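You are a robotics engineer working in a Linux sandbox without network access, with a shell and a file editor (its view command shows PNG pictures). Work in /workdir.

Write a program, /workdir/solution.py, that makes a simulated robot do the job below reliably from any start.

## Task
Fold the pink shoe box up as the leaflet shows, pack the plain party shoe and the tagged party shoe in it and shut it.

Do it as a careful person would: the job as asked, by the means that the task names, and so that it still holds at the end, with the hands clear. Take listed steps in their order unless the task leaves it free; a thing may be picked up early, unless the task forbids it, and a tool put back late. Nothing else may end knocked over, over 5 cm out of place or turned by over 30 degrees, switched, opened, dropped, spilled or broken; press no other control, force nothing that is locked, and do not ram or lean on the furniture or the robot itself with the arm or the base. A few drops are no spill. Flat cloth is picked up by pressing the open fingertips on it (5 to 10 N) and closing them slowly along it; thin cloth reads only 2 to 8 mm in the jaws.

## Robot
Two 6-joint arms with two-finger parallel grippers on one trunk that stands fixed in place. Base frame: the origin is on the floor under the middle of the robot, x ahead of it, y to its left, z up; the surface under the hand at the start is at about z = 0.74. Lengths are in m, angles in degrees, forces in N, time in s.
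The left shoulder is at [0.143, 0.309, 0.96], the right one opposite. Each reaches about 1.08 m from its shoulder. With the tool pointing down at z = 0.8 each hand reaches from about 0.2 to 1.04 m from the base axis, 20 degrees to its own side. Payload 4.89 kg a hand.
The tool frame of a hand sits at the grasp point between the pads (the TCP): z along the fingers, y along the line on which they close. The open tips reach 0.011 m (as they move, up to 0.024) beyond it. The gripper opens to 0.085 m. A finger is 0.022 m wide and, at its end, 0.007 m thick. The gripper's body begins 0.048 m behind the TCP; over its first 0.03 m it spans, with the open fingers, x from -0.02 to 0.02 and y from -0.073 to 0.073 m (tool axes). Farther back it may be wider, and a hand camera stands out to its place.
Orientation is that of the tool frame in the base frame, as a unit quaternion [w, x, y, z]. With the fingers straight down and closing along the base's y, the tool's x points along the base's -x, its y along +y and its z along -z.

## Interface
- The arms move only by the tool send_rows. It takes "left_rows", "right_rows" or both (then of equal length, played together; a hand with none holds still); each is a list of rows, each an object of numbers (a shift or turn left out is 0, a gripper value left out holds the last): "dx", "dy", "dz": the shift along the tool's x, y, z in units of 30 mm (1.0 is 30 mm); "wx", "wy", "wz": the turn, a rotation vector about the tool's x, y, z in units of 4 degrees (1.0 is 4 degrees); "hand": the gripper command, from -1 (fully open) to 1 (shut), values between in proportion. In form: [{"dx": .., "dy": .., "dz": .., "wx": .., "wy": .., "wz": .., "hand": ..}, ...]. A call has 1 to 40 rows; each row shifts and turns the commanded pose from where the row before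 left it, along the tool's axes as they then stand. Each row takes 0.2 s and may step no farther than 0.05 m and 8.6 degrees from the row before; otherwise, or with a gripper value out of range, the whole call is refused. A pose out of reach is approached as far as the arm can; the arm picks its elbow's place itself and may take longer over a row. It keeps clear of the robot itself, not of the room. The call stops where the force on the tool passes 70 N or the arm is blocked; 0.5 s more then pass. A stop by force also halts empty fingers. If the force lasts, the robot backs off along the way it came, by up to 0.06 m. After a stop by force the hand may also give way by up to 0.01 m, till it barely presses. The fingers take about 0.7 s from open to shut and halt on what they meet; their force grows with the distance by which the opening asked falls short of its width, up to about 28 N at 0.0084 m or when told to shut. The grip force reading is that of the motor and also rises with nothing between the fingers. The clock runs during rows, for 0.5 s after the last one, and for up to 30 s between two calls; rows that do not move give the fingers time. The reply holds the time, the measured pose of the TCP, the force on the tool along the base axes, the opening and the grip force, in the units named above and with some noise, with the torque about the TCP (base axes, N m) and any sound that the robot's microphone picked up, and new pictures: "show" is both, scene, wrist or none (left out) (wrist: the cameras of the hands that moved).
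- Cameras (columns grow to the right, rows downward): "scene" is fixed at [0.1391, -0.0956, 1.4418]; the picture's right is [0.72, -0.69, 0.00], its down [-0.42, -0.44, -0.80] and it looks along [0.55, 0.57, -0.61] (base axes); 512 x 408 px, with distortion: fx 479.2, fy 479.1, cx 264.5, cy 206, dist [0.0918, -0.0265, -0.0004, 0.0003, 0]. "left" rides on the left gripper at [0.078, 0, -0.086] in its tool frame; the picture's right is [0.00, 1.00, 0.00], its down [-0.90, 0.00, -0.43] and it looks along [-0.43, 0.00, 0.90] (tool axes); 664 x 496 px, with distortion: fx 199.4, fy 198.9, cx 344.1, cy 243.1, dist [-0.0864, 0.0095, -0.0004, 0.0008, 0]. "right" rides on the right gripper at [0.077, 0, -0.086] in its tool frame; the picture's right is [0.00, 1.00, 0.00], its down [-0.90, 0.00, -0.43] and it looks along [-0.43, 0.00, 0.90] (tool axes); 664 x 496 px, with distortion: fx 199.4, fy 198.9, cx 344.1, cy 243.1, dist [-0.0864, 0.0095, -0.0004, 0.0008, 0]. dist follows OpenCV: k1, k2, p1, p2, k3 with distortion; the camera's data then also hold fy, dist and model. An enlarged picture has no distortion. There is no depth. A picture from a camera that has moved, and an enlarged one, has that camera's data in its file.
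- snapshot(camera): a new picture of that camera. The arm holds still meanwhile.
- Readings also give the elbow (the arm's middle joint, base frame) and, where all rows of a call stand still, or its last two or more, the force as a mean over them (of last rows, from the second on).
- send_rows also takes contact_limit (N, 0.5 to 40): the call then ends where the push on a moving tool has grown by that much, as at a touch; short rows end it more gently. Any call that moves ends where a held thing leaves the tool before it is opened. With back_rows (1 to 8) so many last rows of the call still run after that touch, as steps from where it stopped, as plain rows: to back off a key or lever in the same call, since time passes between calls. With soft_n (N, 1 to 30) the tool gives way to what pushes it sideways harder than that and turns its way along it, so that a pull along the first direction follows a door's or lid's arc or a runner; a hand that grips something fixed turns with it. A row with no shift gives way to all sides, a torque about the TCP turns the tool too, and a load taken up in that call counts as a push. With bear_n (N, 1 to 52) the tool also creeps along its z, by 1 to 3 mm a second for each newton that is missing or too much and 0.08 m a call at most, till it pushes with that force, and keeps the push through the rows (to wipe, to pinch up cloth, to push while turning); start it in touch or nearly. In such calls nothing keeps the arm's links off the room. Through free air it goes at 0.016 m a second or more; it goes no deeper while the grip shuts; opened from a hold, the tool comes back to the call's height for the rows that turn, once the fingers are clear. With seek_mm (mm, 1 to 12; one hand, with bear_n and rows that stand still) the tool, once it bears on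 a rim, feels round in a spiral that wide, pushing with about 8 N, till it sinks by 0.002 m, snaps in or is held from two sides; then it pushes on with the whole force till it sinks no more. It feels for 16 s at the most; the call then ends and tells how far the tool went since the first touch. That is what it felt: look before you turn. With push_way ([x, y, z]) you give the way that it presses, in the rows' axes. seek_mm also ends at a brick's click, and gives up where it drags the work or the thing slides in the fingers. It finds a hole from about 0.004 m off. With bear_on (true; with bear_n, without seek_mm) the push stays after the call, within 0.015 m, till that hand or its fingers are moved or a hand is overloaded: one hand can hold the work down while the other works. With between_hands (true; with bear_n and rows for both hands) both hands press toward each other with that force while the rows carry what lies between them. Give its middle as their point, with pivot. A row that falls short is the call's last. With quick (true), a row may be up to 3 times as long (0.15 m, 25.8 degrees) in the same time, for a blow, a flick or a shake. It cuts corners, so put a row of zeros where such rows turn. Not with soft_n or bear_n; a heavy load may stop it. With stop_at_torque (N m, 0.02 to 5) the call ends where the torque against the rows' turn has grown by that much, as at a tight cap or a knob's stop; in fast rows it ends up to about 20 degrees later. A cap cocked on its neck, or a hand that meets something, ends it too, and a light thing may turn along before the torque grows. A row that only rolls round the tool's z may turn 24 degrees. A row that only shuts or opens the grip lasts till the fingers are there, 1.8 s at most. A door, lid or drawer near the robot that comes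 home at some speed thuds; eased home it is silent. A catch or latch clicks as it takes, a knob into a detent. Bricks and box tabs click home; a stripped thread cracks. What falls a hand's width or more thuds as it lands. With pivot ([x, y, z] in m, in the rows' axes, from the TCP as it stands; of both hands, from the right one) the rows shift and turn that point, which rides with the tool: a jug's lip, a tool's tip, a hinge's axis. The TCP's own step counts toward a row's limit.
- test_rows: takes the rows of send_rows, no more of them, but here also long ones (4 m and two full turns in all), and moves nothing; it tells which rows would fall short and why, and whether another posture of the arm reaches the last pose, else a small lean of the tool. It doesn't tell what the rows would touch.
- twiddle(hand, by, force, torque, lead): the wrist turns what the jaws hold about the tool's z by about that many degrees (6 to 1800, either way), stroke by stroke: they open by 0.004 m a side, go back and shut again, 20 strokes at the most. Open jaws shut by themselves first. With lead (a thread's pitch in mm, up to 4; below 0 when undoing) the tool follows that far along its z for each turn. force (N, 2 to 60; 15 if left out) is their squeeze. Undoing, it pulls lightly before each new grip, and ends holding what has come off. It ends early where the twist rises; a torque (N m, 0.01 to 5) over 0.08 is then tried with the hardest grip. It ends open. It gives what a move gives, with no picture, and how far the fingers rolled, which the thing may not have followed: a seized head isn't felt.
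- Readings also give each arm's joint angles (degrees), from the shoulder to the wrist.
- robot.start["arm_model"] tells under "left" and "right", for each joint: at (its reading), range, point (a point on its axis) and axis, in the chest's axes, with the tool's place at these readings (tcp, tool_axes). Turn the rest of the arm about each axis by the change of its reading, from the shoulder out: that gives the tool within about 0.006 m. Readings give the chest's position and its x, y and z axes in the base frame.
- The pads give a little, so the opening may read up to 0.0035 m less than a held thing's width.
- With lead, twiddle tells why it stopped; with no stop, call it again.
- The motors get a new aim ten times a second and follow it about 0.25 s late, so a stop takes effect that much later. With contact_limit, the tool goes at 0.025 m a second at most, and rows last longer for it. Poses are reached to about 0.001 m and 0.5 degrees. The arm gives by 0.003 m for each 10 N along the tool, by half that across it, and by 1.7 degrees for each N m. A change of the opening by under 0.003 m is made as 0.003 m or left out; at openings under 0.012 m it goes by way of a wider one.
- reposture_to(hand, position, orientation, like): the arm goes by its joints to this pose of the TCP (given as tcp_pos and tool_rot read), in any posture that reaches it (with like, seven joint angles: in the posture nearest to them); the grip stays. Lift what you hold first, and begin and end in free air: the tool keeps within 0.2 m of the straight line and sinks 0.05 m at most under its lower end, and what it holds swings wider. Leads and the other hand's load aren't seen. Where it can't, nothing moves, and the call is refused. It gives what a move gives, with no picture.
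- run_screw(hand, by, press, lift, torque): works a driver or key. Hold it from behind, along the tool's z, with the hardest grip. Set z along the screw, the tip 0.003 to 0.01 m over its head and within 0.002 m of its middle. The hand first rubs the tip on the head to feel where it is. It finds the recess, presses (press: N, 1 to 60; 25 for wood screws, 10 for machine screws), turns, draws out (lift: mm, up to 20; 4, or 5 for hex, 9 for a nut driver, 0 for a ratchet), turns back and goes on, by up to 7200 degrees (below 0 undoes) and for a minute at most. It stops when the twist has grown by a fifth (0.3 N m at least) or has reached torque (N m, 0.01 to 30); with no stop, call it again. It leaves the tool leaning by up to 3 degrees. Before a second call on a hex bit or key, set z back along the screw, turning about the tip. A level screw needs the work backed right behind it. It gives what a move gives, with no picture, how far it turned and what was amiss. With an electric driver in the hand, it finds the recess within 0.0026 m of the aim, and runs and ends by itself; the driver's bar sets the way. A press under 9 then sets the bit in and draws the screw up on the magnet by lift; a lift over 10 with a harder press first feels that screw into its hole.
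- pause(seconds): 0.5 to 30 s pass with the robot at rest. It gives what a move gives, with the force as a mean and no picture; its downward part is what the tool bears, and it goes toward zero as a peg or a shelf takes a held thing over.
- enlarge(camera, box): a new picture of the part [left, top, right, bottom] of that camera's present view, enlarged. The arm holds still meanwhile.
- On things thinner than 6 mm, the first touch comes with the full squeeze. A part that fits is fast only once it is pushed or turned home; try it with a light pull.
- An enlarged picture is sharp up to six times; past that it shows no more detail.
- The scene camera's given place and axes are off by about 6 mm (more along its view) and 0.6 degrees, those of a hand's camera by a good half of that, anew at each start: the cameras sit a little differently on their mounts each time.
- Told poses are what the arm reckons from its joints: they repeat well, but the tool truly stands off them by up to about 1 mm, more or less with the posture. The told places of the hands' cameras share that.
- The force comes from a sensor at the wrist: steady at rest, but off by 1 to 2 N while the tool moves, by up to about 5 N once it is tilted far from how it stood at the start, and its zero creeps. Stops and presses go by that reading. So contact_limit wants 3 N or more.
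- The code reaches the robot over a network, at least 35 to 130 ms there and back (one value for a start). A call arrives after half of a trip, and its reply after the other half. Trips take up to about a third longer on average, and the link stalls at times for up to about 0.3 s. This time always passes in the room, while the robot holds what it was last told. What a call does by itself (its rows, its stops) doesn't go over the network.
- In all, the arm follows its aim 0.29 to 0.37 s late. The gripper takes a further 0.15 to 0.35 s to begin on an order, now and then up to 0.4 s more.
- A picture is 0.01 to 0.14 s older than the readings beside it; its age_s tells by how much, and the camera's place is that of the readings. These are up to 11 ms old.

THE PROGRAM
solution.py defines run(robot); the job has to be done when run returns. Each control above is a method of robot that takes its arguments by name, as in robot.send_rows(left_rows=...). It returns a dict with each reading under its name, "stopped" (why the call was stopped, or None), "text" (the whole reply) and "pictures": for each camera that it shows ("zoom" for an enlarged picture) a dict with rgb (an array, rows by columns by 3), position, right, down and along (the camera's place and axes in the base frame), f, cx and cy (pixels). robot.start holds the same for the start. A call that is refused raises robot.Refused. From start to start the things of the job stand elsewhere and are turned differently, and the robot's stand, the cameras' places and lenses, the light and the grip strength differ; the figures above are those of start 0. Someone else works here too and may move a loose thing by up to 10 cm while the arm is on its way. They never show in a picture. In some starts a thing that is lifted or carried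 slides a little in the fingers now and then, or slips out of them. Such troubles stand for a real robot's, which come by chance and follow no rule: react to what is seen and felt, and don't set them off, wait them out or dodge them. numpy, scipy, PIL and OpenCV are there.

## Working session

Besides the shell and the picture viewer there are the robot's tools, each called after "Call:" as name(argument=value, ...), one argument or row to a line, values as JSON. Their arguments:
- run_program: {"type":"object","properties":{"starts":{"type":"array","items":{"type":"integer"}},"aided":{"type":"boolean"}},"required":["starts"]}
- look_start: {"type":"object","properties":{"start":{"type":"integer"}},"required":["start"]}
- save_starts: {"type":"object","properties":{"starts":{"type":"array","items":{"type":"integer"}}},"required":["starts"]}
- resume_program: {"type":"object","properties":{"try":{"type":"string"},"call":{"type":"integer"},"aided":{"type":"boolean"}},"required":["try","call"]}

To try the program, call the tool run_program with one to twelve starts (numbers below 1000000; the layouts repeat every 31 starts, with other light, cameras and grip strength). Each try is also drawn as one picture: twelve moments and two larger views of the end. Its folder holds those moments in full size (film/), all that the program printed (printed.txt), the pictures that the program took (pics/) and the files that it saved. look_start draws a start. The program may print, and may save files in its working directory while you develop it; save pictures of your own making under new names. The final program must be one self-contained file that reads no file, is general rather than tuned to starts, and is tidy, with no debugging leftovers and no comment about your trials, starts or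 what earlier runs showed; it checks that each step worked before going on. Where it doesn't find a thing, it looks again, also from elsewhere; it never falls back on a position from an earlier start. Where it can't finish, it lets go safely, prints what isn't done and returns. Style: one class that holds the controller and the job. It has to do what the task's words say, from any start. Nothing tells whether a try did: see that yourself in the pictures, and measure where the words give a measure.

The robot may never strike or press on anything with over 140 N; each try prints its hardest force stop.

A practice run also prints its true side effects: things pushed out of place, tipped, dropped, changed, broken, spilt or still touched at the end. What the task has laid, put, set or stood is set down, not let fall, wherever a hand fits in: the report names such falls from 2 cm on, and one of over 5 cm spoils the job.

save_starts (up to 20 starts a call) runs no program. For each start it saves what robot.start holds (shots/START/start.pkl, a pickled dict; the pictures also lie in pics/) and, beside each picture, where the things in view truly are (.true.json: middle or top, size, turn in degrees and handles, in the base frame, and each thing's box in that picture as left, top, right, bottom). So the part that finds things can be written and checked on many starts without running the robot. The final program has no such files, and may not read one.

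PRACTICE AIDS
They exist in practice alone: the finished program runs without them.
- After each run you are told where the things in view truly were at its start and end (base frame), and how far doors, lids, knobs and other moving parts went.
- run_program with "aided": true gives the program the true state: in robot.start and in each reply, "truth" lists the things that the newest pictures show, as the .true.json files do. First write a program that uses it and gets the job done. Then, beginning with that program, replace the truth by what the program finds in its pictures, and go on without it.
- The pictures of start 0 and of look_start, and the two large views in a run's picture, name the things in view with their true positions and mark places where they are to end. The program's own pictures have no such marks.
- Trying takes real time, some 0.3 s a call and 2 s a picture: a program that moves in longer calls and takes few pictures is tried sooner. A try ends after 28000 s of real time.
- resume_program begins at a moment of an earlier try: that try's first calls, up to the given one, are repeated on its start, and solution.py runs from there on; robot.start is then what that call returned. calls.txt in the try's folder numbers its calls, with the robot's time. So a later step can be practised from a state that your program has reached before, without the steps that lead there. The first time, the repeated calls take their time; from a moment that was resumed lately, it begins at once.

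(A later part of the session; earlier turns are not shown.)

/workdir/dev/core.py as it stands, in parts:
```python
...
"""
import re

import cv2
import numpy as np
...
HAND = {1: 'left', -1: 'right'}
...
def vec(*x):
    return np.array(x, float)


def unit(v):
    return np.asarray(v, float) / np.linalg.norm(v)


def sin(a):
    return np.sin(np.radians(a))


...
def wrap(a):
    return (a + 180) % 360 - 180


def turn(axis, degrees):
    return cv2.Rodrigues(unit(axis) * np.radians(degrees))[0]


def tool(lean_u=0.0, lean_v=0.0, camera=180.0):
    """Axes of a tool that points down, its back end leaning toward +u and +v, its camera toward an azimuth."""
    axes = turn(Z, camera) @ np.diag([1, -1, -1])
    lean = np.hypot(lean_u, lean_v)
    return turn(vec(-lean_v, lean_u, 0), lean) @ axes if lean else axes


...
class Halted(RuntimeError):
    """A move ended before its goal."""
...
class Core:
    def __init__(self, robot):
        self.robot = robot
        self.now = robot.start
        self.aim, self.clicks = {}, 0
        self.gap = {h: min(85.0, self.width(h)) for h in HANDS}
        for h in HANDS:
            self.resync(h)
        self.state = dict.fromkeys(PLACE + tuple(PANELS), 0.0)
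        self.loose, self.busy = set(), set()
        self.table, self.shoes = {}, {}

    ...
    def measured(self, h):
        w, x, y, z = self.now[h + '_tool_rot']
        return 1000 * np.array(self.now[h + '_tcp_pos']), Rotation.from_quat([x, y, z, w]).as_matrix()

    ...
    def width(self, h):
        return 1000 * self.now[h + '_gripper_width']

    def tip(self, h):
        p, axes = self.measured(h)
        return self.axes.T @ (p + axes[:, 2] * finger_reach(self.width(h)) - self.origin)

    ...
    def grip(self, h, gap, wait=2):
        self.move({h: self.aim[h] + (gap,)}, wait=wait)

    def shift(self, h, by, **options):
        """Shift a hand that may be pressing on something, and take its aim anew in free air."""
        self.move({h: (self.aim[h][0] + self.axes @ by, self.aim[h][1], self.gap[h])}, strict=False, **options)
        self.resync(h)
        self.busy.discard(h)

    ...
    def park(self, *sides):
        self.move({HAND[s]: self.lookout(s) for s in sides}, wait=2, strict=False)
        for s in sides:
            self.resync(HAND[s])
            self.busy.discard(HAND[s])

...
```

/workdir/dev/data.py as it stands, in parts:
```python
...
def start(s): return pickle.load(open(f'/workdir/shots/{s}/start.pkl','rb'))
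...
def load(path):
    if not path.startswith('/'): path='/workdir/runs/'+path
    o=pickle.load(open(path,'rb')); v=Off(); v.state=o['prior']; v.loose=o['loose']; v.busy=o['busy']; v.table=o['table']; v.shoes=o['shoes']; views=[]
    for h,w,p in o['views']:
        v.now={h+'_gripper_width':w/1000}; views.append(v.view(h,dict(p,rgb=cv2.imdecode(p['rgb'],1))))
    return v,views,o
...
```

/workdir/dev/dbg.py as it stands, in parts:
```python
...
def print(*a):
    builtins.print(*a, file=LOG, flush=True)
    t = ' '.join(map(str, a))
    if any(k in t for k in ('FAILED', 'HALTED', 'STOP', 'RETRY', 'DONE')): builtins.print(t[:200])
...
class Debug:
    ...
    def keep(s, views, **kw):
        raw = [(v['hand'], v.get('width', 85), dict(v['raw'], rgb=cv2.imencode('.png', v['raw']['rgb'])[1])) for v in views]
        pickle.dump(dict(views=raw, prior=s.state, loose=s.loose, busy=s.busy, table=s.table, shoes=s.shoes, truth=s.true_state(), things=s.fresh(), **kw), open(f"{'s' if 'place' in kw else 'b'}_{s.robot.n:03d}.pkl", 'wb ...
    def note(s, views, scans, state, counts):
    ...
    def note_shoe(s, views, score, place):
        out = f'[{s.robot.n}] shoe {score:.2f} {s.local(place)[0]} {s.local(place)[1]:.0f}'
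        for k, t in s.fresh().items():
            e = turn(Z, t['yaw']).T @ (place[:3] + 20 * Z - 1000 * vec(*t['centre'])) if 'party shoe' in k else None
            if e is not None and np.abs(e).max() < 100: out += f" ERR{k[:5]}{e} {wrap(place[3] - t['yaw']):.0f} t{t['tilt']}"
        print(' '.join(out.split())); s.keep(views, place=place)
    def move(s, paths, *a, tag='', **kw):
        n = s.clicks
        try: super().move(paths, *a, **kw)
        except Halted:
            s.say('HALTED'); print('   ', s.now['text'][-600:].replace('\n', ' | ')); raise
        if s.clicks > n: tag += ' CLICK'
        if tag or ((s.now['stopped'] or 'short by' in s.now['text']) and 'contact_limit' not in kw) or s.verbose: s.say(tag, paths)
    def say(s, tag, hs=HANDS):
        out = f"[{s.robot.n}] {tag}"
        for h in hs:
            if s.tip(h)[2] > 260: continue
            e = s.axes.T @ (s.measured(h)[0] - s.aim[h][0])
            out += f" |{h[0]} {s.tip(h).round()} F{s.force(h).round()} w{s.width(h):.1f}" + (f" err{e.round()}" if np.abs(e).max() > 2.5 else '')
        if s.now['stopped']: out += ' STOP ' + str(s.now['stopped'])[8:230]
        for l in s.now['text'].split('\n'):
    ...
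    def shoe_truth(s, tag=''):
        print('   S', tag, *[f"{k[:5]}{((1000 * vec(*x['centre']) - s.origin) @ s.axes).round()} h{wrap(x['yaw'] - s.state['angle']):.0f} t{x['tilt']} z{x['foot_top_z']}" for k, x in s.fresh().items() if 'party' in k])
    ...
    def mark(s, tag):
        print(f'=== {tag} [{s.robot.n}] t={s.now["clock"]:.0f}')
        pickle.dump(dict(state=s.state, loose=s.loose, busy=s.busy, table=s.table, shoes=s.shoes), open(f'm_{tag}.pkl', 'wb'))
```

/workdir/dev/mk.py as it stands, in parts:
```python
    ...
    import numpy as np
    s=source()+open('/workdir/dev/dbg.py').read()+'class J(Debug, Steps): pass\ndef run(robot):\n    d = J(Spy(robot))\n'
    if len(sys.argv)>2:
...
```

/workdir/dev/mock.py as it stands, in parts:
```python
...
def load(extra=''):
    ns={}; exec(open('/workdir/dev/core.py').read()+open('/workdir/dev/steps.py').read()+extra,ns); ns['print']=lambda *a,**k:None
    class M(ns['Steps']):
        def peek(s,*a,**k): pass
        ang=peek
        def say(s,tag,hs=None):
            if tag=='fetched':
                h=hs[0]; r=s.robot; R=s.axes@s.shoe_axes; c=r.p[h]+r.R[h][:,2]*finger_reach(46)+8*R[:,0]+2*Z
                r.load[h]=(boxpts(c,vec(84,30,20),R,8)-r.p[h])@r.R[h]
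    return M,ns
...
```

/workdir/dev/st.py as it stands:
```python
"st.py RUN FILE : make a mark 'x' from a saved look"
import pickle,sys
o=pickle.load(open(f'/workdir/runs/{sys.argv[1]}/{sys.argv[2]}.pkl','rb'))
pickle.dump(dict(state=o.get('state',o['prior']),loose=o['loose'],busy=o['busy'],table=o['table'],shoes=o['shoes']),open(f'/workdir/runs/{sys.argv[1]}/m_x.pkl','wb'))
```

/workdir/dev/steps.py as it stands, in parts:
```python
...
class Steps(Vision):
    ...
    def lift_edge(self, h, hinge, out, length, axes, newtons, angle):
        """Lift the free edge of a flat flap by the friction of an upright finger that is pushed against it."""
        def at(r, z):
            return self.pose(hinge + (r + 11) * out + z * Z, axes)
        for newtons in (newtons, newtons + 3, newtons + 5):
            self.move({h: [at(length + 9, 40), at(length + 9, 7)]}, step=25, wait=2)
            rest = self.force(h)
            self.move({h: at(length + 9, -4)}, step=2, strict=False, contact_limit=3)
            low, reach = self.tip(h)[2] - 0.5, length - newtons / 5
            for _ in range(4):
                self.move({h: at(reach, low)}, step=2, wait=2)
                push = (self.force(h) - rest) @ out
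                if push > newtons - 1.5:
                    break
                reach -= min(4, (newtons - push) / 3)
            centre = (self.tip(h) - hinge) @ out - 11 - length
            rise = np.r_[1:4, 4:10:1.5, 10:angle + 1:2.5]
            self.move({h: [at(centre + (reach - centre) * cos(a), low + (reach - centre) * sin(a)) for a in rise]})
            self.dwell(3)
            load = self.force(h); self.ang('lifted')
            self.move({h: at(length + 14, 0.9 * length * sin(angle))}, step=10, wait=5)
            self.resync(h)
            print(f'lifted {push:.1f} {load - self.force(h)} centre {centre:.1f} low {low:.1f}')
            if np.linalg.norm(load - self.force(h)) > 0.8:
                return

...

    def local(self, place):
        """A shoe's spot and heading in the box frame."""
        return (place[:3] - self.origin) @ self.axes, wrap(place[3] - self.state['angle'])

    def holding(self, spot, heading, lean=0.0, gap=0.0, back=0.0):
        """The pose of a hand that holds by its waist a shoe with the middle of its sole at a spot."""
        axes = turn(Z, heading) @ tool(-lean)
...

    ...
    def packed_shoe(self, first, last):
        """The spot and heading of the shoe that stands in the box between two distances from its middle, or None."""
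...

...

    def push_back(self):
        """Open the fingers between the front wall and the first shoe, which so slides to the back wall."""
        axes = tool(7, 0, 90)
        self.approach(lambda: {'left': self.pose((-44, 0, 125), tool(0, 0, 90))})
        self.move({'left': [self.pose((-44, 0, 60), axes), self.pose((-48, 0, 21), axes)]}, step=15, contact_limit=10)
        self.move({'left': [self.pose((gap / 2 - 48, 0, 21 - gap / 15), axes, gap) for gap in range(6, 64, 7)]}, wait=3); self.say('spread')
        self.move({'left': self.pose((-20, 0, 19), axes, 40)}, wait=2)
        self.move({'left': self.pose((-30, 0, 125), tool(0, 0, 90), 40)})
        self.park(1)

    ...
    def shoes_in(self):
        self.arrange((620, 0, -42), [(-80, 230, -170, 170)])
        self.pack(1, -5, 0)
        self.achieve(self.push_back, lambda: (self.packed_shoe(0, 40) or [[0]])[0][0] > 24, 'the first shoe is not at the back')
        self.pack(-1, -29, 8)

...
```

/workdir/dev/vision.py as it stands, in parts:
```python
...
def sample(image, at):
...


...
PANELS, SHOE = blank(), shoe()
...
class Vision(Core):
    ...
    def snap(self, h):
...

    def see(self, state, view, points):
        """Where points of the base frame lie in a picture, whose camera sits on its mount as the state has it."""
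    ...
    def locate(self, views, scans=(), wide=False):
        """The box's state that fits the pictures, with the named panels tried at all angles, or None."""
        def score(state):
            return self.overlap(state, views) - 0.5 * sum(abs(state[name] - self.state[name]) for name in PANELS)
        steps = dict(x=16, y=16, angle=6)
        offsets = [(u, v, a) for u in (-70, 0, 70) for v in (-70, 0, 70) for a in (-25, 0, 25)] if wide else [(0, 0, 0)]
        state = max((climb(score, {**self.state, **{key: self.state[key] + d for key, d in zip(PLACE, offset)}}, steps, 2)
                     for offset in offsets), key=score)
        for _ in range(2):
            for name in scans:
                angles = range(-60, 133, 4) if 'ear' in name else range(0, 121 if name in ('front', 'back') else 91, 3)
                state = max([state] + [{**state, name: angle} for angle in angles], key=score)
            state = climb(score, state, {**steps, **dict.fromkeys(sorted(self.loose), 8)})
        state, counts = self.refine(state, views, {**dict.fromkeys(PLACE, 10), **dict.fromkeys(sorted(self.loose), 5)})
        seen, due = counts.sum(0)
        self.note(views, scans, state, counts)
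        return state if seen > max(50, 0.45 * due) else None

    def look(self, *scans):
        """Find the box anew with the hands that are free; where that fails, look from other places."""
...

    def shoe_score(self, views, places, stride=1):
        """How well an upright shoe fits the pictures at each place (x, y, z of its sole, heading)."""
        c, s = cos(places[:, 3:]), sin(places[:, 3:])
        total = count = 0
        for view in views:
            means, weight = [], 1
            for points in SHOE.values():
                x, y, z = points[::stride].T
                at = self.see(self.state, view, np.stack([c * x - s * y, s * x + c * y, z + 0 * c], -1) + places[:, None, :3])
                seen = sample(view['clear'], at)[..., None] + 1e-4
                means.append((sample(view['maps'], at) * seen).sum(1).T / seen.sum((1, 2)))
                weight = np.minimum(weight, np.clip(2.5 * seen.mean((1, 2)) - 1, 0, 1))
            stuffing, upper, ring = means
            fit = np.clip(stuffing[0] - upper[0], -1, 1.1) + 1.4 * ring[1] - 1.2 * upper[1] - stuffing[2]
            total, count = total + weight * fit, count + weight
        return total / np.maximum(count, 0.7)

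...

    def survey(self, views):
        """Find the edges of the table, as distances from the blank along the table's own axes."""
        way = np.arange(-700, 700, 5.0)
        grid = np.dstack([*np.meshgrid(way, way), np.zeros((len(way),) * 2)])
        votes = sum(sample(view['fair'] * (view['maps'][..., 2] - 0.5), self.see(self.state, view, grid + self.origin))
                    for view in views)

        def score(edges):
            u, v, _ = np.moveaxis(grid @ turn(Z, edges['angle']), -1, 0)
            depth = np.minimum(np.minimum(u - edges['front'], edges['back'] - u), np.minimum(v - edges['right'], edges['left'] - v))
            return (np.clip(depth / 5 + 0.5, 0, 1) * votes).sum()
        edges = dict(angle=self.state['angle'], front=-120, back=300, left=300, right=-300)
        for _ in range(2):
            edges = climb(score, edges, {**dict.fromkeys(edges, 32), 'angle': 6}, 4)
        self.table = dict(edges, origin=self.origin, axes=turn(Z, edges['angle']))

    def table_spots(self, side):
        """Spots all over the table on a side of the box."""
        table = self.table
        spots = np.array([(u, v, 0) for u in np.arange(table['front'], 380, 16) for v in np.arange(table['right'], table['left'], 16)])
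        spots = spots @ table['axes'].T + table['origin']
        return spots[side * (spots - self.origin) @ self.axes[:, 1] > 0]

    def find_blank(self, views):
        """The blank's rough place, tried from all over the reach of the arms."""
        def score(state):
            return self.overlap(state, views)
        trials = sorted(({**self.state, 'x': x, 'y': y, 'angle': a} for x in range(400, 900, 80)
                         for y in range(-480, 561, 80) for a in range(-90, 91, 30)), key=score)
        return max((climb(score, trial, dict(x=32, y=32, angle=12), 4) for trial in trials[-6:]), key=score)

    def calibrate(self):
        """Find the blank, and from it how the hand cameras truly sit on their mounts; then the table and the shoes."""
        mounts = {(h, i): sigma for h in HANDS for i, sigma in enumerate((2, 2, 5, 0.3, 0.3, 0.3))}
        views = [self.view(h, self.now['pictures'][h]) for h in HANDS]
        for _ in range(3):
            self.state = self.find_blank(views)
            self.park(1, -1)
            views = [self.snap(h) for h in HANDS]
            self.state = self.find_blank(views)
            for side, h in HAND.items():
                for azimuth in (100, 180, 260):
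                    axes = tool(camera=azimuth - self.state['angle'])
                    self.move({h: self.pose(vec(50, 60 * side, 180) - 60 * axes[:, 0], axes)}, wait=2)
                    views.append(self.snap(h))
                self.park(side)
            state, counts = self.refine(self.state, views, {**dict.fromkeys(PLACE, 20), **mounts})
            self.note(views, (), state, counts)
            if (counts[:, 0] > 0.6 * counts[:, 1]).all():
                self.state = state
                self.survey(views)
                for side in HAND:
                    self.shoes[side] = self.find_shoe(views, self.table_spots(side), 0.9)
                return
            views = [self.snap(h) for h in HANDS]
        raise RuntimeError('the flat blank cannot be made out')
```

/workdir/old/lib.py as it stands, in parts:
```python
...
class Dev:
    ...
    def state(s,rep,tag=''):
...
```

```bash
cd /workdir; cp dev/steps.py dev/steps_v10.py; cp dev/vision.py dev/vision_v10.py; python3 - <<'EOF'
p='dev/vision.py'; s=open(p).read()
old=s[s.index("    def shoe_score("):s.index("    def survey(")]
s=s.replace(old,'''    def shoe_pixels(self, view, places, points):
        """Where points of a shoe lie in a picture, for each place (x, y, z of its sole's middle, heading, pitch)."""
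        axes = Rotation.from_euler('ZY', places[:, 3:], degrees=True).inv().as_matrix()
        return self.see(self.state, view, points @ axes + places[:, None, :3])

    def shoe_score(self, views, places, stride=1):
        """How well a shoe fits the pictures at each place: light stuffing, a dark upper, card or table round it."""
        total = count = 0
        for view in views:
            clear = view['clear'].copy()
            if self.packed is not None:
                pixels = self.shoe_pixels(view, self.in_base([self.packed]), SHOE['ring'])
                cv2.fillConvexPoly(clear, cv2.convexHull(np.int32(pixels)), 0)
            means, weight = [], 1
            for points in SHOE.values():
                at = self.shoe_pixels(view, places, points[::stride])
                seen = sample(clear, at)[..., None] + 1e-4
                means.append((sample(view['maps'], at) * seen).sum(1).T / seen.sum((1, 2)))
                weight = np.minimum(weight, np.clip(2.5 * seen.mean((1, 2)) - 1, 0, 1))
            stuffing, upper, ring = means
            fit = np.clip(stuffing[0] - upper[0], -1, 1.1) + 1.4 * ring[1] - 1.2 * upper[1] - stuffing[2]
            total, count = total + weight * fit, count + weight
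        return total / np.maximum(count, 0.7)

    def find_shoe(self, views, places, least, level=True):
        """The place at which a shoe fits best, searched from the places given, or None."""
        scores = np.concatenate([self.shoe_score(views, part, 3) for part in np.array_split(places, len(places) // 5000 + 1)])
        both, off_level = (-1, 0, 1), [0] if level else (-1, 0, 1)
        steps = np.array([*product(both, both, off_level, both, off_level)]) * (1, 1, 1, 0.8, 0.8)
        places = places[np.argsort(scores)[-12:]]
        for size in (8, 8, 4, 4, 4, 2, 2, 1, 1):
            trials = places[:, None] + size * steps
            scores = self.shoe_score(views, trials.reshape(-1, 5)).reshape(len(places), -1)
            places = trials[range(len(places)), scores.argmax(1)]
        best = scores.max(1).argmax()
        self.note_shoe(views, scores.max(), places[best])
        return places[best] if scores.max() > least else None

    def in_base(self, places):
        places = np.array(places, float)
        return np.column_stack([places[:, :3] @ self.axes.T + self.origin, places[:, 3:] + (self.state['angle'], 0)])

    def in_box(self, place):
        return vec(*(place[:3] - self.origin) @ self.axes, wrap(place[3] - self.state['angle']), place[4])

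''')
old=s[s.index("    def table_spots("):s.index("    def find_blank(")]
s=s.replace(old,'''    def table_places(self, side):
        """Places for a shoe all over the table on a side of the box."""
        table = self.table
        spots = np.array([*product(np.arange(table['front'], 380, 16), np.arange(table['right'], table['left'], 16), [0])])
        spots = spots @ table['axes'].T + table['origin']
        return np.array([(*spot, heading, 0) for spot in spots if side * (spot - self.origin) @ self.axes[:, 1] > 120
                         for heading in range(0, 360, 20)])

''')
s=s.replace("self.find_shoe(views, self.table_spots(side), 0.9)","self.find_shoe(views, self.table_places(side), 0.9)")
s=s.replace("self.move({h: self.pose(vec(50, 60 * side, 180) - 60 * axes[:, 0], axes)}, wait=2)","self.move({h: self.pose(vec(50, 60 * side, 180) - 60 * axes[:, 0], axes)}, wait=2, strict=False)")
s=s.replace("seen > max(50, 0.45 * due)","seen > max(130, 0.45 * due)")
open(p,'w').write(s)

p='dev/core.py'; s=open(p).read()
s=s.replace("import re\n","import re\nfrom itertools import product\n").replace("self.table, self.shoes = {}, {}","self.table, self.shoes, self.packed = {}, {}, None")
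open(p,'w').write(s)

p='dev/steps.py'; s=open(p).read()
s=s.replace("""            low, reach = self.tip(h)[2] - 0.5, length - newtons / 5
""","""            low, reach = self.tip(h)[2] - 0.5 if self.now['stopped'] else 1, length - newtons / 5
""")
s=s.replace("""            for _ in range(4):
                self.move({h: at(reach, low)}""","""            self.move({h: at(length + 9, low)})
            for _ in range(4):
                self.move({h: at(reach, low)}""")
old=s[s.index("    def local(self, place)"):s.index("    def push_back(")]
s=s.replace(old,'''    def holding(self, place, hand, gap=0.0, back=0.0):
        """The pose of a hand, with the axes given in the shoe's own, that holds by its waist a shoe at a place."""
        place = vec(*place)
        shoe = turn(Z, place[3]) @ turn(V, place[4])
        axes = shoe @ hand
        return self.pose(place[:3] + shoe @ vec(-8, 0, 18) - back * axes[:, 2], axes, 46)[:2] + (gap,)

    def stance(self, side, place):
        """The least lean toward the heel, and cant, with which an arm reaches a shoe and keeps off the room's wall."""
        shoulder = 1000 * (np.array(self.robot.start['arm_model'][HAND[side]]['point'][0]) + self.robot.start['chest position'])

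        def cost(lean, cant):
            p, axes, _ = self.holding(place, tool(-lean, -cant), back=60)
            x, y, _ = p - 242 * axes[:, 2] - shoulder
            out = turn(Z, np.degrees(np.arctan2(y, x) + side * np.arcsin(134 / np.hypot(x, y)))) @ V
            wrist = p - 242 * axes[:, 2] + 100 * unit(np.cross(out, axes[:, 2])) + 127 * side * out
            room = self.table['left'] - (wrist - self.table['origin']) @ self.table['axes'][:, 1]
            return abs(lean - place[4]) + 2 * cant + max(np.hypot(x, y) - 870 + 45 * sin(lean), 0) + max(70 - room, 0)
        return min(product(range(0, 50, 5), range(0, 25, 5)), key=lambda angles: cost(*angles))

    def seek_shoe(self, side):
        """Look over a side of the table for its shoe, from several places if need be."""
        h, views = HAND[side], []
        for u, v, lean in ((130, 270, 25), (-20, 260, 10), (200, 230, 10)):
            self.move({h: self.pose((u, side * v, 275), tool(-lean))}, wait=2, strict=False)
            views.append(self.snap(h))
            place = self.find_shoe(views, self.table_places(side), 1.2)
            if place is not None:
                return self.in_box(place)
        raise RuntimeError('a shoe cannot be found')

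    def hover_over(self, side, place, gap):
        lean, cant = self.stance(side, place); print('stance', lean, cant)
        self.move({HAND[side]: self.holding(place + (0, 0, 50, 0, 0), tool(-lean, -cant), gap, 60)}, wait=2)
        return lean, cant

    def sight_shoe(self, side):
        """Hover over the shoe on the table until it is seen where it was expected; returns its place and the stance."""
        place = self.seek_shoe(side)
        for _ in range(4):
            stance = self.hover_over(side, place, 80)
            near = [place * (1, 1, 0, 0, 0) + (u, v, 0, heading, 0)
                    for u, v, heading in product(range(-120, 121, 15), range(-120, 121, 15), range(0, 360, 20))]
            seen = self.find_shoe([self.snap(HAND[side])], self.in_base(near), 1.3)
            if seen is not None and np.abs(self.in_box(seen) - place).max() < 15:
                return self.in_box(seen), stance
            place = self.seek_shoe(side) if seen is None else self.in_box(seen)
        raise Halted('a shoe is not where it was seen')

    def set_down(self, h, place, hand):
        """Lower the shoe by feel; tells whether it came all the way."""
        pose = self.holding(place, hand)
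        self.move({h: pose}, step=8, wait=1, retries=0, strict=False, contact_limit=6); self.say('down', [h])
        return self.measured(h)[0][2] < pose[0][2] + 10

    def stow(self, side, place, u, height):
        """Grip a shoe and carry it round the lid's wing, across the side wall and down into the box."""
        h, gap, heading = HAND[side], 80 if place is None else 60, -90 * side
        place, (lean, cant) = self.sight_shoe(side) if place is None else (place, self.hover_over(side, place, gap))
        hand, canted = tool(-lean), tool(-lean, -cant)
        self.move({h: self.holding(place, canted, gap, 35)})
        self.move({h: self.holding(place, canted, gap)}, step=8, contact_limit=10)
        self.move({h: self.holding(place, canted)}, wait=4); self.say('fetched', [h])
        if not 30 < self.width(h) < 54:
            raise Halted('a shoe is not gripped')
        way = [(40, side * 255, 12, 0, 0), (-25, side * 235, 40, 0, 0), (-35, side * 190, 84, heading / 3, 0),
               (-30, side * 100, 84, heading, 0), (min(u, -12), 0, 84, heading, 0)]
        at_box = abs(place[1]) < 170 and place[0] < 70
        self.move({h: self.holding(place + (0, 0, 84 if at_box else 12, 0, 0), canted)}, retries=0)
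        self.carry(h, [self.holding(step, hand) for step in way[4 * at_box:]])
        view = self.locate([self.snap(HAND[-side])])
        self.state = view or self.state
        self.move({h: self.holding((u, 0, 72, heading, 0), hand)}, wait=1, retries=0)
        place = vec(u, 0, 2.6 + height, heading, 0)
        if not self.set_down(h, place, hand):
            self.move({h: [self.holding(step, hand) for step in way[::-1]]}, step=20, retries=0)
            place = way[0] - vec(0, 0, 14, 0, 0)
            self.set_down(h, place, hand)
        self.grip(h, 54, 3)
        self.move({h: [self.holding(place + (0, 0, 42, 0, 0), hand, 54), self.holding(place + (-10, 0, 88, 0, 0), hand, 54)]}, step=15)

    def carry(self, h, path):
        self.move({h: path}, step=20, wait=2, retries=0)

    def shoe_in_box(self, views):
        """The place of a shoe, other than the one packed before, that stands lengthwise in the box, or None."""
        places = product(range(-40, 41, 8), (-16, 0, 16), [2.6], (-105, -90, -75, 75, 90, 105), [0])
        place = self.find_shoe(views, self.in_base([*places]), 0.8)
        return None if place is None else self.in_box(place)

    def stray_shoe(self, views):
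        """The place of a shoe that has come to lie in the box, on it or against it, or None."""
        places = [(u, v, z, heading, pitch) for u, v, heading in product(range(-90, 51, 14), range(-168, 169, 14), range(0, 360, 20))
                  for z, pitch in ((2, 0), (35, -25), (35, 25), (48, -38), (48, 38), (66, 0))]
        place = self.find_shoe(views, self.in_base(places), 1, level=False)
        return None if place is None else self.in_box(place)

    def pack(self, side, u, height):
        place = None
        for _ in range(5):
            try:
                self.stow(side, place, u, height)
            except Halted:
                self.grip(HAND[side], max(58, self.gap[HAND[side]]))
                self.shift(HAND[side], 100 * Z)
            self.park(side)
            views = self.look(); self.shoe_truth()
            place = self.shoe_in_box(views)
            if place is not None and place[0] > u - 12 and abs(place[1]) < 22:
                del self.shoes[side]
                return
            place = self.stray_shoe(views)
        raise RuntimeError('a shoe is not in the box')

    def at_back(self):
        """Whether the first shoe stands at the back wall; from then on it is left out of the search for shoes."""
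        place = self.shoe_in_box(self.look())
        self.packed = place if place is not None and place[0] > 24 else None
        return self.packed is not None

''')
s=s.replace("lambda: (self.packed_shoe(0, 40) or [[0]])[0][0] > 24","self.at_back")
open(p,'w').write(s)

p='dev/dbg.py'; s=open(p).read()
s=s.replace("{s.local(place)[0]} {s.local(place)[1]:.0f}","{s.in_box(place)}").replace("shoes=s.shoes,","shoes=s.shoes, packed=s.packed,").replace("shoes=s.shoes)","shoes=s.shoes, packed=s.packed)")
s=s.replace("""turn(Z, t['yaw']).T @ (place[:3] + 20 * Z - 1000 * vec(*t['centre']))""","""turn(Z, t['yaw']).T @ (place[:3] + turn(Z, place[3]) @ turn(V, place[4]) @ (20 * Z) - 1000 * vec(*t['centre']))""").replace("np.abs(e).max() < 100","np.abs(e).max() < 50")
s=s.replace("""; print('   ', s.now['text'][-600:].replace('\\n', ' | ')); raise""","; raise")
s=s.replace("""        n = s.clicks
""","""        n = s.clicks
        if s.table:
            for h, ps in paths.items():
                side = 1 if h == 'left' else -1; worst = (999,)
                for p, R, _ in ps if isinstance(ps, list) else [ps]:
                    W = p - 242 * R[:, 2]; x, y, _ = W - vec(60, 420 * side, 0)
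                    o = turn(Z, np.degrees(np.arctan2(y, x) + side * np.arcsin(134 / np.hypot(x, y)))) @ V
                    w = (W + 100 * unit(np.cross(o, R[:, 2])) + 127 * side * o - s.table['origin']) @ s.table['axes']
                    beyond = s.table['right'] - w[1]
                    c = s.table['left'] - w[1] if side > 0 else min(max(60 - beyond, w[2] - 64, s.table['front'] + 270 - w[0]), max(240 - beyond, w[2] - 156, s.table['front'] + 270 - w[0]))
                    worst = min(worst, (round(c), tuple(w.round().tolist())))
                if worst[0] < (70 if side > 0 else 90): print(f'[{s.robot.n}] NEAR {h}', *worst)
""")
open(p,'w').write(s)
p='dev/data.py'; s=open(p).read()
s=s.replace("v.shoes=o['shoes'];","v.shoes=o['shoes']; v.packed=o.get('packed');")
open(p,'w').write(s)
p='dev/st.py'; s=open(p).read()
s=s.replace("shoes=o['shoes'])","shoes=o['shoes'],packed=o.get('packed'))")
open(p,'w').write(s)
EOF
cd dev; cat > t14.py <<'EOF'
from data import *
import time
def err(v,o,place):
    out=''
    for k,t in o['things'].items():
        if 'party' in k:
            e=turn(Z,t['yaw']).T@(place[:3]+turn(Z,place[3])@turn(V,place[4])@(20*Z)-1000*vec(*t['centre']))
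            if np.abs(e).max()<45: out+=f" {k[:5]}{e} {wrap(place[3]-t['yaw']):.0f} t{t['tilt']}"
    return out
if __name__=='__main__':
  for run in sys.argv[1:]:
    for f in sorted(glob.glob(f'/workdir/runs/{run}/s_*.pkl')):
        v,views,o=load(f)
        if len(views)!=2 or views[0]['hand']==views[1]['hand']: continue
        T={k[:5]:(vec(*((1000*vec(*t['centre'])-20*Z-v.origin)@v.axes),t['yaw']-v.state['angle'],0)) for k,t in o['things'].items() if 'party' in k}
        if 'plain' in T and T['plain'][0]>24 and abs(T['plain'][1])<30 and 'tagge' in T and abs(T['tagge'][1])<260: v.packed=T['plain']
        t0=time.time(); v.shoe_in_box(views); a=f"{v.score:.2f}{v.in_box(v.got)}{err(v,o,v.got)}"; v.stray_shoe(views)
        print(f[14:-4],'P' if v.packed is not None else '-',a,f"| {v.score:.2f}{v.in_box(v.got)}{err(v,o,v.got)} {time.time()-t0:.0f}s")
EOF
python3 t14.py 064_start15 064_start11 063_start6 064_start13 064_start36 | sed 's/  */ /g'
```

```text
064_start15/s_216 - 1.20[ -3.4 1.4 2.6 -90.8 0. ] plain[ 0.2 3.3 -0.4] -2 t0 | 1.33[ -3.4 -17.3 -1. -101.6 -26.4] plain[10.3 4.8 -6.1] -13 t0 1s
064_start15/s_226 - 1.26[ 34.5 4.5 2.6 -85.2 0. ] plain[ 0.3 0.1 -0.4] -4 t0 | 1.38[ 24.3 -6.9 27. -85.6 -2.6] plain[ 9.1 -11.6 24. ] -4 t0 1s
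064_start15/s_245 P 0.38[-35.4 -37. 2.6 92.2 0. ] tagge[ 20.3 2.9 -40.4] 13 t30 | 1.33[ 29.7 -119.6 77. 107.2 8. ] 1s
064_start15/s_270 - 1.31[ 18.1 -28.9 2.6 -75.8 0. ] plain[32.8 1.4 -0.4] 2 t0 | 1.40[ 15.8 4.1 23. -72.8 -7.2] plain[-2.4 6.1 19.8] 5 t0 1s
064_start15/s_285 - 0.51[ 31.3 37.9 2.6 -106.6 0. ] | 1.21[-130.3 119.8 69. 165.6 -4. ] 1s
064_start15/s_291 - 0.74[ 52.4 -51.9 2.6 -75.6 0. ] | 0.85[ 78.5 -75.5 62. -108.8 -65.2] 1s
064_start11/s_214 - -0.09[ 17.5 -49. 2.6 -56.6 0. ] | 1.12[ 60.4 175.4 40. 67.2 39.6] 1s
064_start11/s_229 - 1.36[ -4.5 -0.6 2.6 -93.2 0. ] plain[-2.7 3.9 -0.4] -2 t0 | 1.36[ -4.6 -2.3 2. -94.4 -3.2] plain[-2. 3.8 -1. ] -3 t0 1s
064_start11/s_239 - 1.32[ 36. 1.3 2.6 -90.2 0. ] plain[-1.9 0.3 -0.4] -4 t0 | 1.35[ 27.4 -13.3 21. -94.4 -9.8] plain[ 8.8 -8.7 17.7] -8 t0 1s
064_start11/s_254 P 1.29[-25.7 -0.9 2.6 89.8 0. ] tagge[-1.7 -5.8 -0.4] 1 t0 | 1.30[-27. 1.6 5. 91.2 -4.8] tagge[-0.9 -4.4 1.9] 2 t0 1s
063_start6/s_221 - 1.68[ -6.8 -0.1 2.6 -91.6 0. ] plain[ 3.4 0.2 -0.4] -3 t0 | 1.72[ -4.5 -3.8 -3. -94.4 -7.2] plain[ 4.6 2.7 -6.2] -5 t0 1s
063_start6/s_231 P 0.00[ 32.6 -46.1 2.6 -125. 0. ] | 1.07[-16.3 -73.1 63. 80. -29. ] 1s
063_start6/s_244 P 0.00[ 33.2 -46.9 2.6 -122.6 0. ] | 0.96[ 11.8 -98.8 17. 74.4 -21. ] 1s
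063_start6/s_259 P 1.48[-31. -1.9 2.6 89. 0. ] tagge[-1.4 1.1 -0.4] -1 t0 | 1.49[-30.9 -4. 2. 88. 3.2] tagge[-2.4 1.1 -1. ] -2 t0 1s
064_start13/s_215 - 1.34[ -7.8 -0.6 2.6 -89.2 0. ] plain[-1.7 1.1 -0.4] -2 t0 | 1.44[-10.5 -9.1 12. -92. -9. ] plain[ 3.5 -1.8 8.8] -5 t0 1s
064_start13/s_225 - 1.37[ 33.4 1.4 2.6 -85.2 0. ] plain[-0.8 -0.9 -0.4] -4 t0 | 1.37[ 33.3 1.3 4. -85.6 -1.6] plain[-1.2 -1. 1. ] -4 t0 1s
064_start13/s_240 P 1.35[-29.6 -4.3 2.6 86.6 0. ] tagge[-1.7 0.5 -0.4] -4 t0 | 1.49[ 23.4 -107.7 55. 96. -2.4] 1s
064_start36/s_204 - 1.37[ -2.6 -1. 2.6 -89.8 0. ] plain[-0.6 3.5 -0.4] -1 t0 | 1.39[ -2.7 -2.8 2. -91.2 -4.8] plain[-0.5 3.5 -1.1] -3 t0 1s
064_start36/s_214 P 0.00[ 34.9 -47.8 2.6 -125.8 0. ] | 1.08[ 4.2 -37.3 49. -54.4 40.4] 1s
064_start36/s_229 P 1.35[-26.8 -0.2 2.6 89.2 0. ] tagge[-2.9 -5.2 -0.4] 1 t0 | 1.35[-27.4 6.3 3. 90.4 -9.8] tagge[ 0.2 -4.5 -0.3] 2 t0 1s
```

```bash
cd /workdir; ls; ls dev; wc -l dev/core.py dev/vision.py dev/steps.py dev/dbg.py
```

```text
dev
old
pics
runs
shots
solution.py
start0
chk.py
core.py
data.py
dbg.py
e10.py
e11.py
ev.py
geo.py
layouts.py
mk.py
mk.sh
mock.py
model.py
old_steps.py
rect.py
sheet.py
show.py
st.py
steps.py
steps_v10.py
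steps_v6.py
t1.py
t10.py
t11.py
t12.py
t13.py
t14.py
t2.py
t3.py
t4.py
t5.py
t6.py
t7.py
t8.py
t9.py
tops.py
tops2.py
v1.py
v2.py
v3.py
vision.py
vision_v10.py
  218 dev/core.py
  343 dev/vision.py
  561 dev/steps.py
   97 dev/dbg.py
 1219 total
```

```bash
cd /workdir; cat dev/core.py
```

```text
"""Folds the shoe box from its flat blank, packs both shoes and shuts it.

Lengths are in mm, angles in degrees. The box frame has u from the front wall toward the lid, v to the left and z up
from the table; a side is 1 for left and -1 for right.
"""
import re
from itertools import product

import cv2
import numpy as np
from scipy.spatial.transform import Rotation

HAND = {1: 'left', -1: 'right'}
HANDS = tuple(HAND.values())
U, V, Z = np.eye(3)
TABLE = 740.0
PLACE = ('x', 'y', 'angle')
LID_HINGE = np.array([70.5, 0, 64.3])


def vec(*x):
    return np.array(x, float)


def unit(v):
    return np.asarray(v, float) / np.linalg.norm(v)


def sin(a):
    return np.sin(np.radians(a))


def cos(a):
    return np.cos(np.radians(a))


def wrap(a):
    return (a + 180) % 360 - 180


def turn(axis, degrees):
    return cv2.Rodrigues(unit(axis) * np.radians(degrees))[0]


def tool(lean_u=0.0, lean_v=0.0, camera=180.0):
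    """Axes of a tool that points down, its back end leaning toward +u and +v, its camera toward an azimuth."""
    axes = turn(Z, camera) @ np.diag([1, -1, -1])
    lean = np.hypot(lean_u, lean_v)
    return turn(vec(-lean_v, lean_u, 0), lean) @ axes if lean else axes


def swing(first, last, count):
    """Orientations from one to another on which the camera never faces ahead, where the wrist has its stop."""
    ends = []
    for axes in (first, last):
        across = np.cross(-Z, axes[:, 2])
        lean = across * np.arctan2(np.linalg.norm(across), -axes[2, 2]) / max(np.linalg.norm(across), 1e-9)
        x = Rotation.from_rotvec(-lean).apply(axes[:, 0])
        ends.append([*lean, np.arctan2(x[1], x[0]) % (2 * np.pi)])
    way = np.linspace(*ends, count + 1)
    return Rotation.from_rotvec(way[:, :3]) * Rotation.from_rotvec(way[:, 3:] * Z) * Rotation.from_rotvec(np.pi * U)


def finger_reach(gap):
    """How far the fingertips reach beyond the TCP at an opening."""
    return np.sqrt(57.5 ** 2 - (gap / 2 - 5.7) ** 2) - 33.3


class Halted(RuntimeError):
    """A move ended before its goal."""


#CLASS
class Core:
    def __init__(self, robot):
        self.robot = robot
        self.now = robot.start
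        self.aim, self.clicks = {}, 0
        self.gap = {h: min(85.0, self.width(h)) for h in HANDS}
        for h in HANDS:
            self.resync(h)
        self.state = dict.fromkeys(PLACE + tuple(PANELS), 0.0)
        self.loose, self.busy = set(), set()
        self.table, self.shoes, self.packed = {}, {}, None

    # Moving the hands

    @property
    def origin(self):
        return vec(self.state['x'], self.state['y'], TABLE)

    @property
    def axes(self):
        return turn(Z, self.state['angle'])

    def measured(self, h):
        w, x, y, z = self.now[h + '_tool_rot']
        return 1000 * np.array(self.now[h + '_tcp_pos']), Rotation.from_quat([x, y, z, w]).as_matrix()

    def resync(self, h):
        self.aim[h] = self.measured(h)

    def width(self, h):
        return 1000 * self.now[h + '_gripper_width']

    def tip(self, h):
        p, axes = self.measured(h)
        return self.axes.T @ (p + axes[:, 2] * finger_reach(self.width(h)) - self.origin)

    def force(self, h):
        return self.axes.T @ np.array(self.now[h + '_force'])

    def pose(self, tip, axes, gap=0.0):
        """The TCP pose that puts the point between the fingertips at a place in the box frame."""
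        axes = self.axes @ axes
        return self.origin + self.axes @ np.asarray(tip, float) - axes[:, 2] * finger_reach(gap), axes, gap

    def rows(self, paths, step, spin):
        """The rows for each hand, and for each row the number of the pose that it heads for."""
        at = {h: self.aim[h] + (self.gap[h],) for h in paths}
        rows, heads = {h: [] for h in paths}, []
        for i, goal in enumerate(dict(zip(paths, poses)) for poses in zip(*paths.values())):
            count = max(1, *(int(np.ceil(np.linalg.norm(goal[h][0] - at[h][0]) / step - 1e-6)) for h in paths))
            while True:
                turns = {h: swing(at[h][1], goal[h][1], count) for h in paths}
                largest = max(np.degrees((r[:-1].inv() * r[1:]).magnitude().max()) for r in turns.values())
                if largest <= spin:
                    break
                count = int(np.ceil(count * largest / spin))
            for h, r in turns.items():
                shifts = r[:-1].inv().apply((goal[h][0] - at[h][0]) / count / 30)
                twists = (r[:-1].inv() * r[1:]).as_rotvec(degrees=True) / 4
                hands = np.clip(1 - 2 * np.linspace(at[h][2], goal[h][2], count + 1)[1:] / 85, -1, 1)
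                rows[h] += [dict(zip(('dx', 'dy', 'dz', 'wx', 'wy', 'wz', 'hand'), values))
                            for values in np.column_stack([shifts, twists, hands]).tolist()]
            at = goal
            heads += [i] * count
        return rows, heads

    def move(self, paths, step=30.0, spin=8.0, wait=0, retries=4, strict=True, **options):
        """Play a pose or a list of poses for each hand; a strict move that ends early raises Halted.

        Card that slides between the fingers makes the robot stop as if a load had slipped out, and the move goes on.
        """
        paths = {h: p if isinstance(p, list) else [p] for h, p in paths.items()}
        count = max(map(len, paths.values()))
        paths = {h: p + p[-1:] * (count - len(p)) for h, p in paths.items()}
        rows, heads = self.rows(paths, step, spin)
        for h, p in paths.items():
            rows[h] += [{}] * wait
            self.aim[h], self.gap[h] = p[-1][:2], p[-1][2]
        for i in range(0, len(heads) + wait, 40):
            self.now = self.robot.send_rows(**{h + '_rows': r[i:i + 40] for h, r in rows.items()}, **options)
            self.clicks += self.now['text'].count('click')
            stop = self.now['stopped'] or ''
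            if stop or any(float(short) > 0.003 for short in re.findall(r'short by ([\d.]+) m', self.now['text'])):
                row = re.search(r'row (\d+)', stop)
                head = heads[min(i + int(row.group(1)) - 1, len(heads) - 1)] if row else 0
                for h, p in paths.items():
                    self.resync(h)
                    self.gap[h] = p[head][2]
                if retries and 'left the tool' in stop:
                    return self.move({h: p[head:] for h, p in paths.items()}, step, spin, wait, retries - 1, strict, **options)
                if strict:
                    raise Halted(stop or 'a pose is out of reach')
                return

    def grip(self, h, gap, wait=2):
        self.move({h: self.aim[h] + (gap,)}, wait=wait)

    def shift(self, h, by, **options):
        """Shift a hand that may be pressing on something, and take its aim anew in free air."""
        self.move({h: (self.aim[h][0] + self.axes @ by, self.aim[h][1], self.gap[h])}, strict=False, **options)
        self.resync(h)
        self.busy.discard(h)

    def dwell(self, seconds):
        self.now = self.robot.pause(seconds=seconds)

    def bear(self, h, newtons, seconds, stay=False):
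        """Push straight down with a force."""
        for _ in range(4):
            self.now = self.robot.send_rows(**{h + '_rows': [{}] * round(5 * seconds)}, bear_n=newtons, bear_on=stay,
                                            push_way=(self.aim[h][1].T @ -Z).tolist())
            self.clicks += self.now['text'].count('click')
            self.resync(h)
            if 'left the tool' not in (self.now['stopped'] or ''):
                break

    def press(self, h, tip, axes, newtons):
        """Set the fingertips on a flat part of the card and leave them pressing there."""
        self.move({h: self.pose(tip + 30 * Z, axes)}, step=25, wait=1)
        self.resync(h)
        self.move({h: self.pose(tip + 8 * Z, axes)}, step=25)
        self.bear(h, newtons, 1.6, stay=True)
        self.busy.add(h)

    def lookout(self, side):
        """The pose from which a hand's camera overlooks the box."""
        return self.pose((-10 - 25 * side, 170 * side, 275), tool(-18 - 4 * side))

    def park(self, *sides):
        self.move({HAND[s]: self.lookout(s) for s in sides}, wait=2, strict=False)
        for s in sides:
            self.resync(HAND[s])
            self.busy.discard(HAND[s])

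    def retreat(self):
        """Let go of the card and draw both hands back along their fingers."""
        for side, h in HAND.items():
            self.resync(h)
            if self.tip(h)[2] < 240:
                p, axes = self.aim[h]
                gap = self.width(h) + 14 * (self.width(h) > 1)
                self.move({h: (p - 3 * axes[:, 2], axes, min(gap, 85))}, wait=3, strict=False)
                self.shift(h, -110 * axes[:, 2] @ self.axes)
                self.shift(h, max(0, 275 - self.tip(h)[2]) * Z)
        self.park(1, -1)
```

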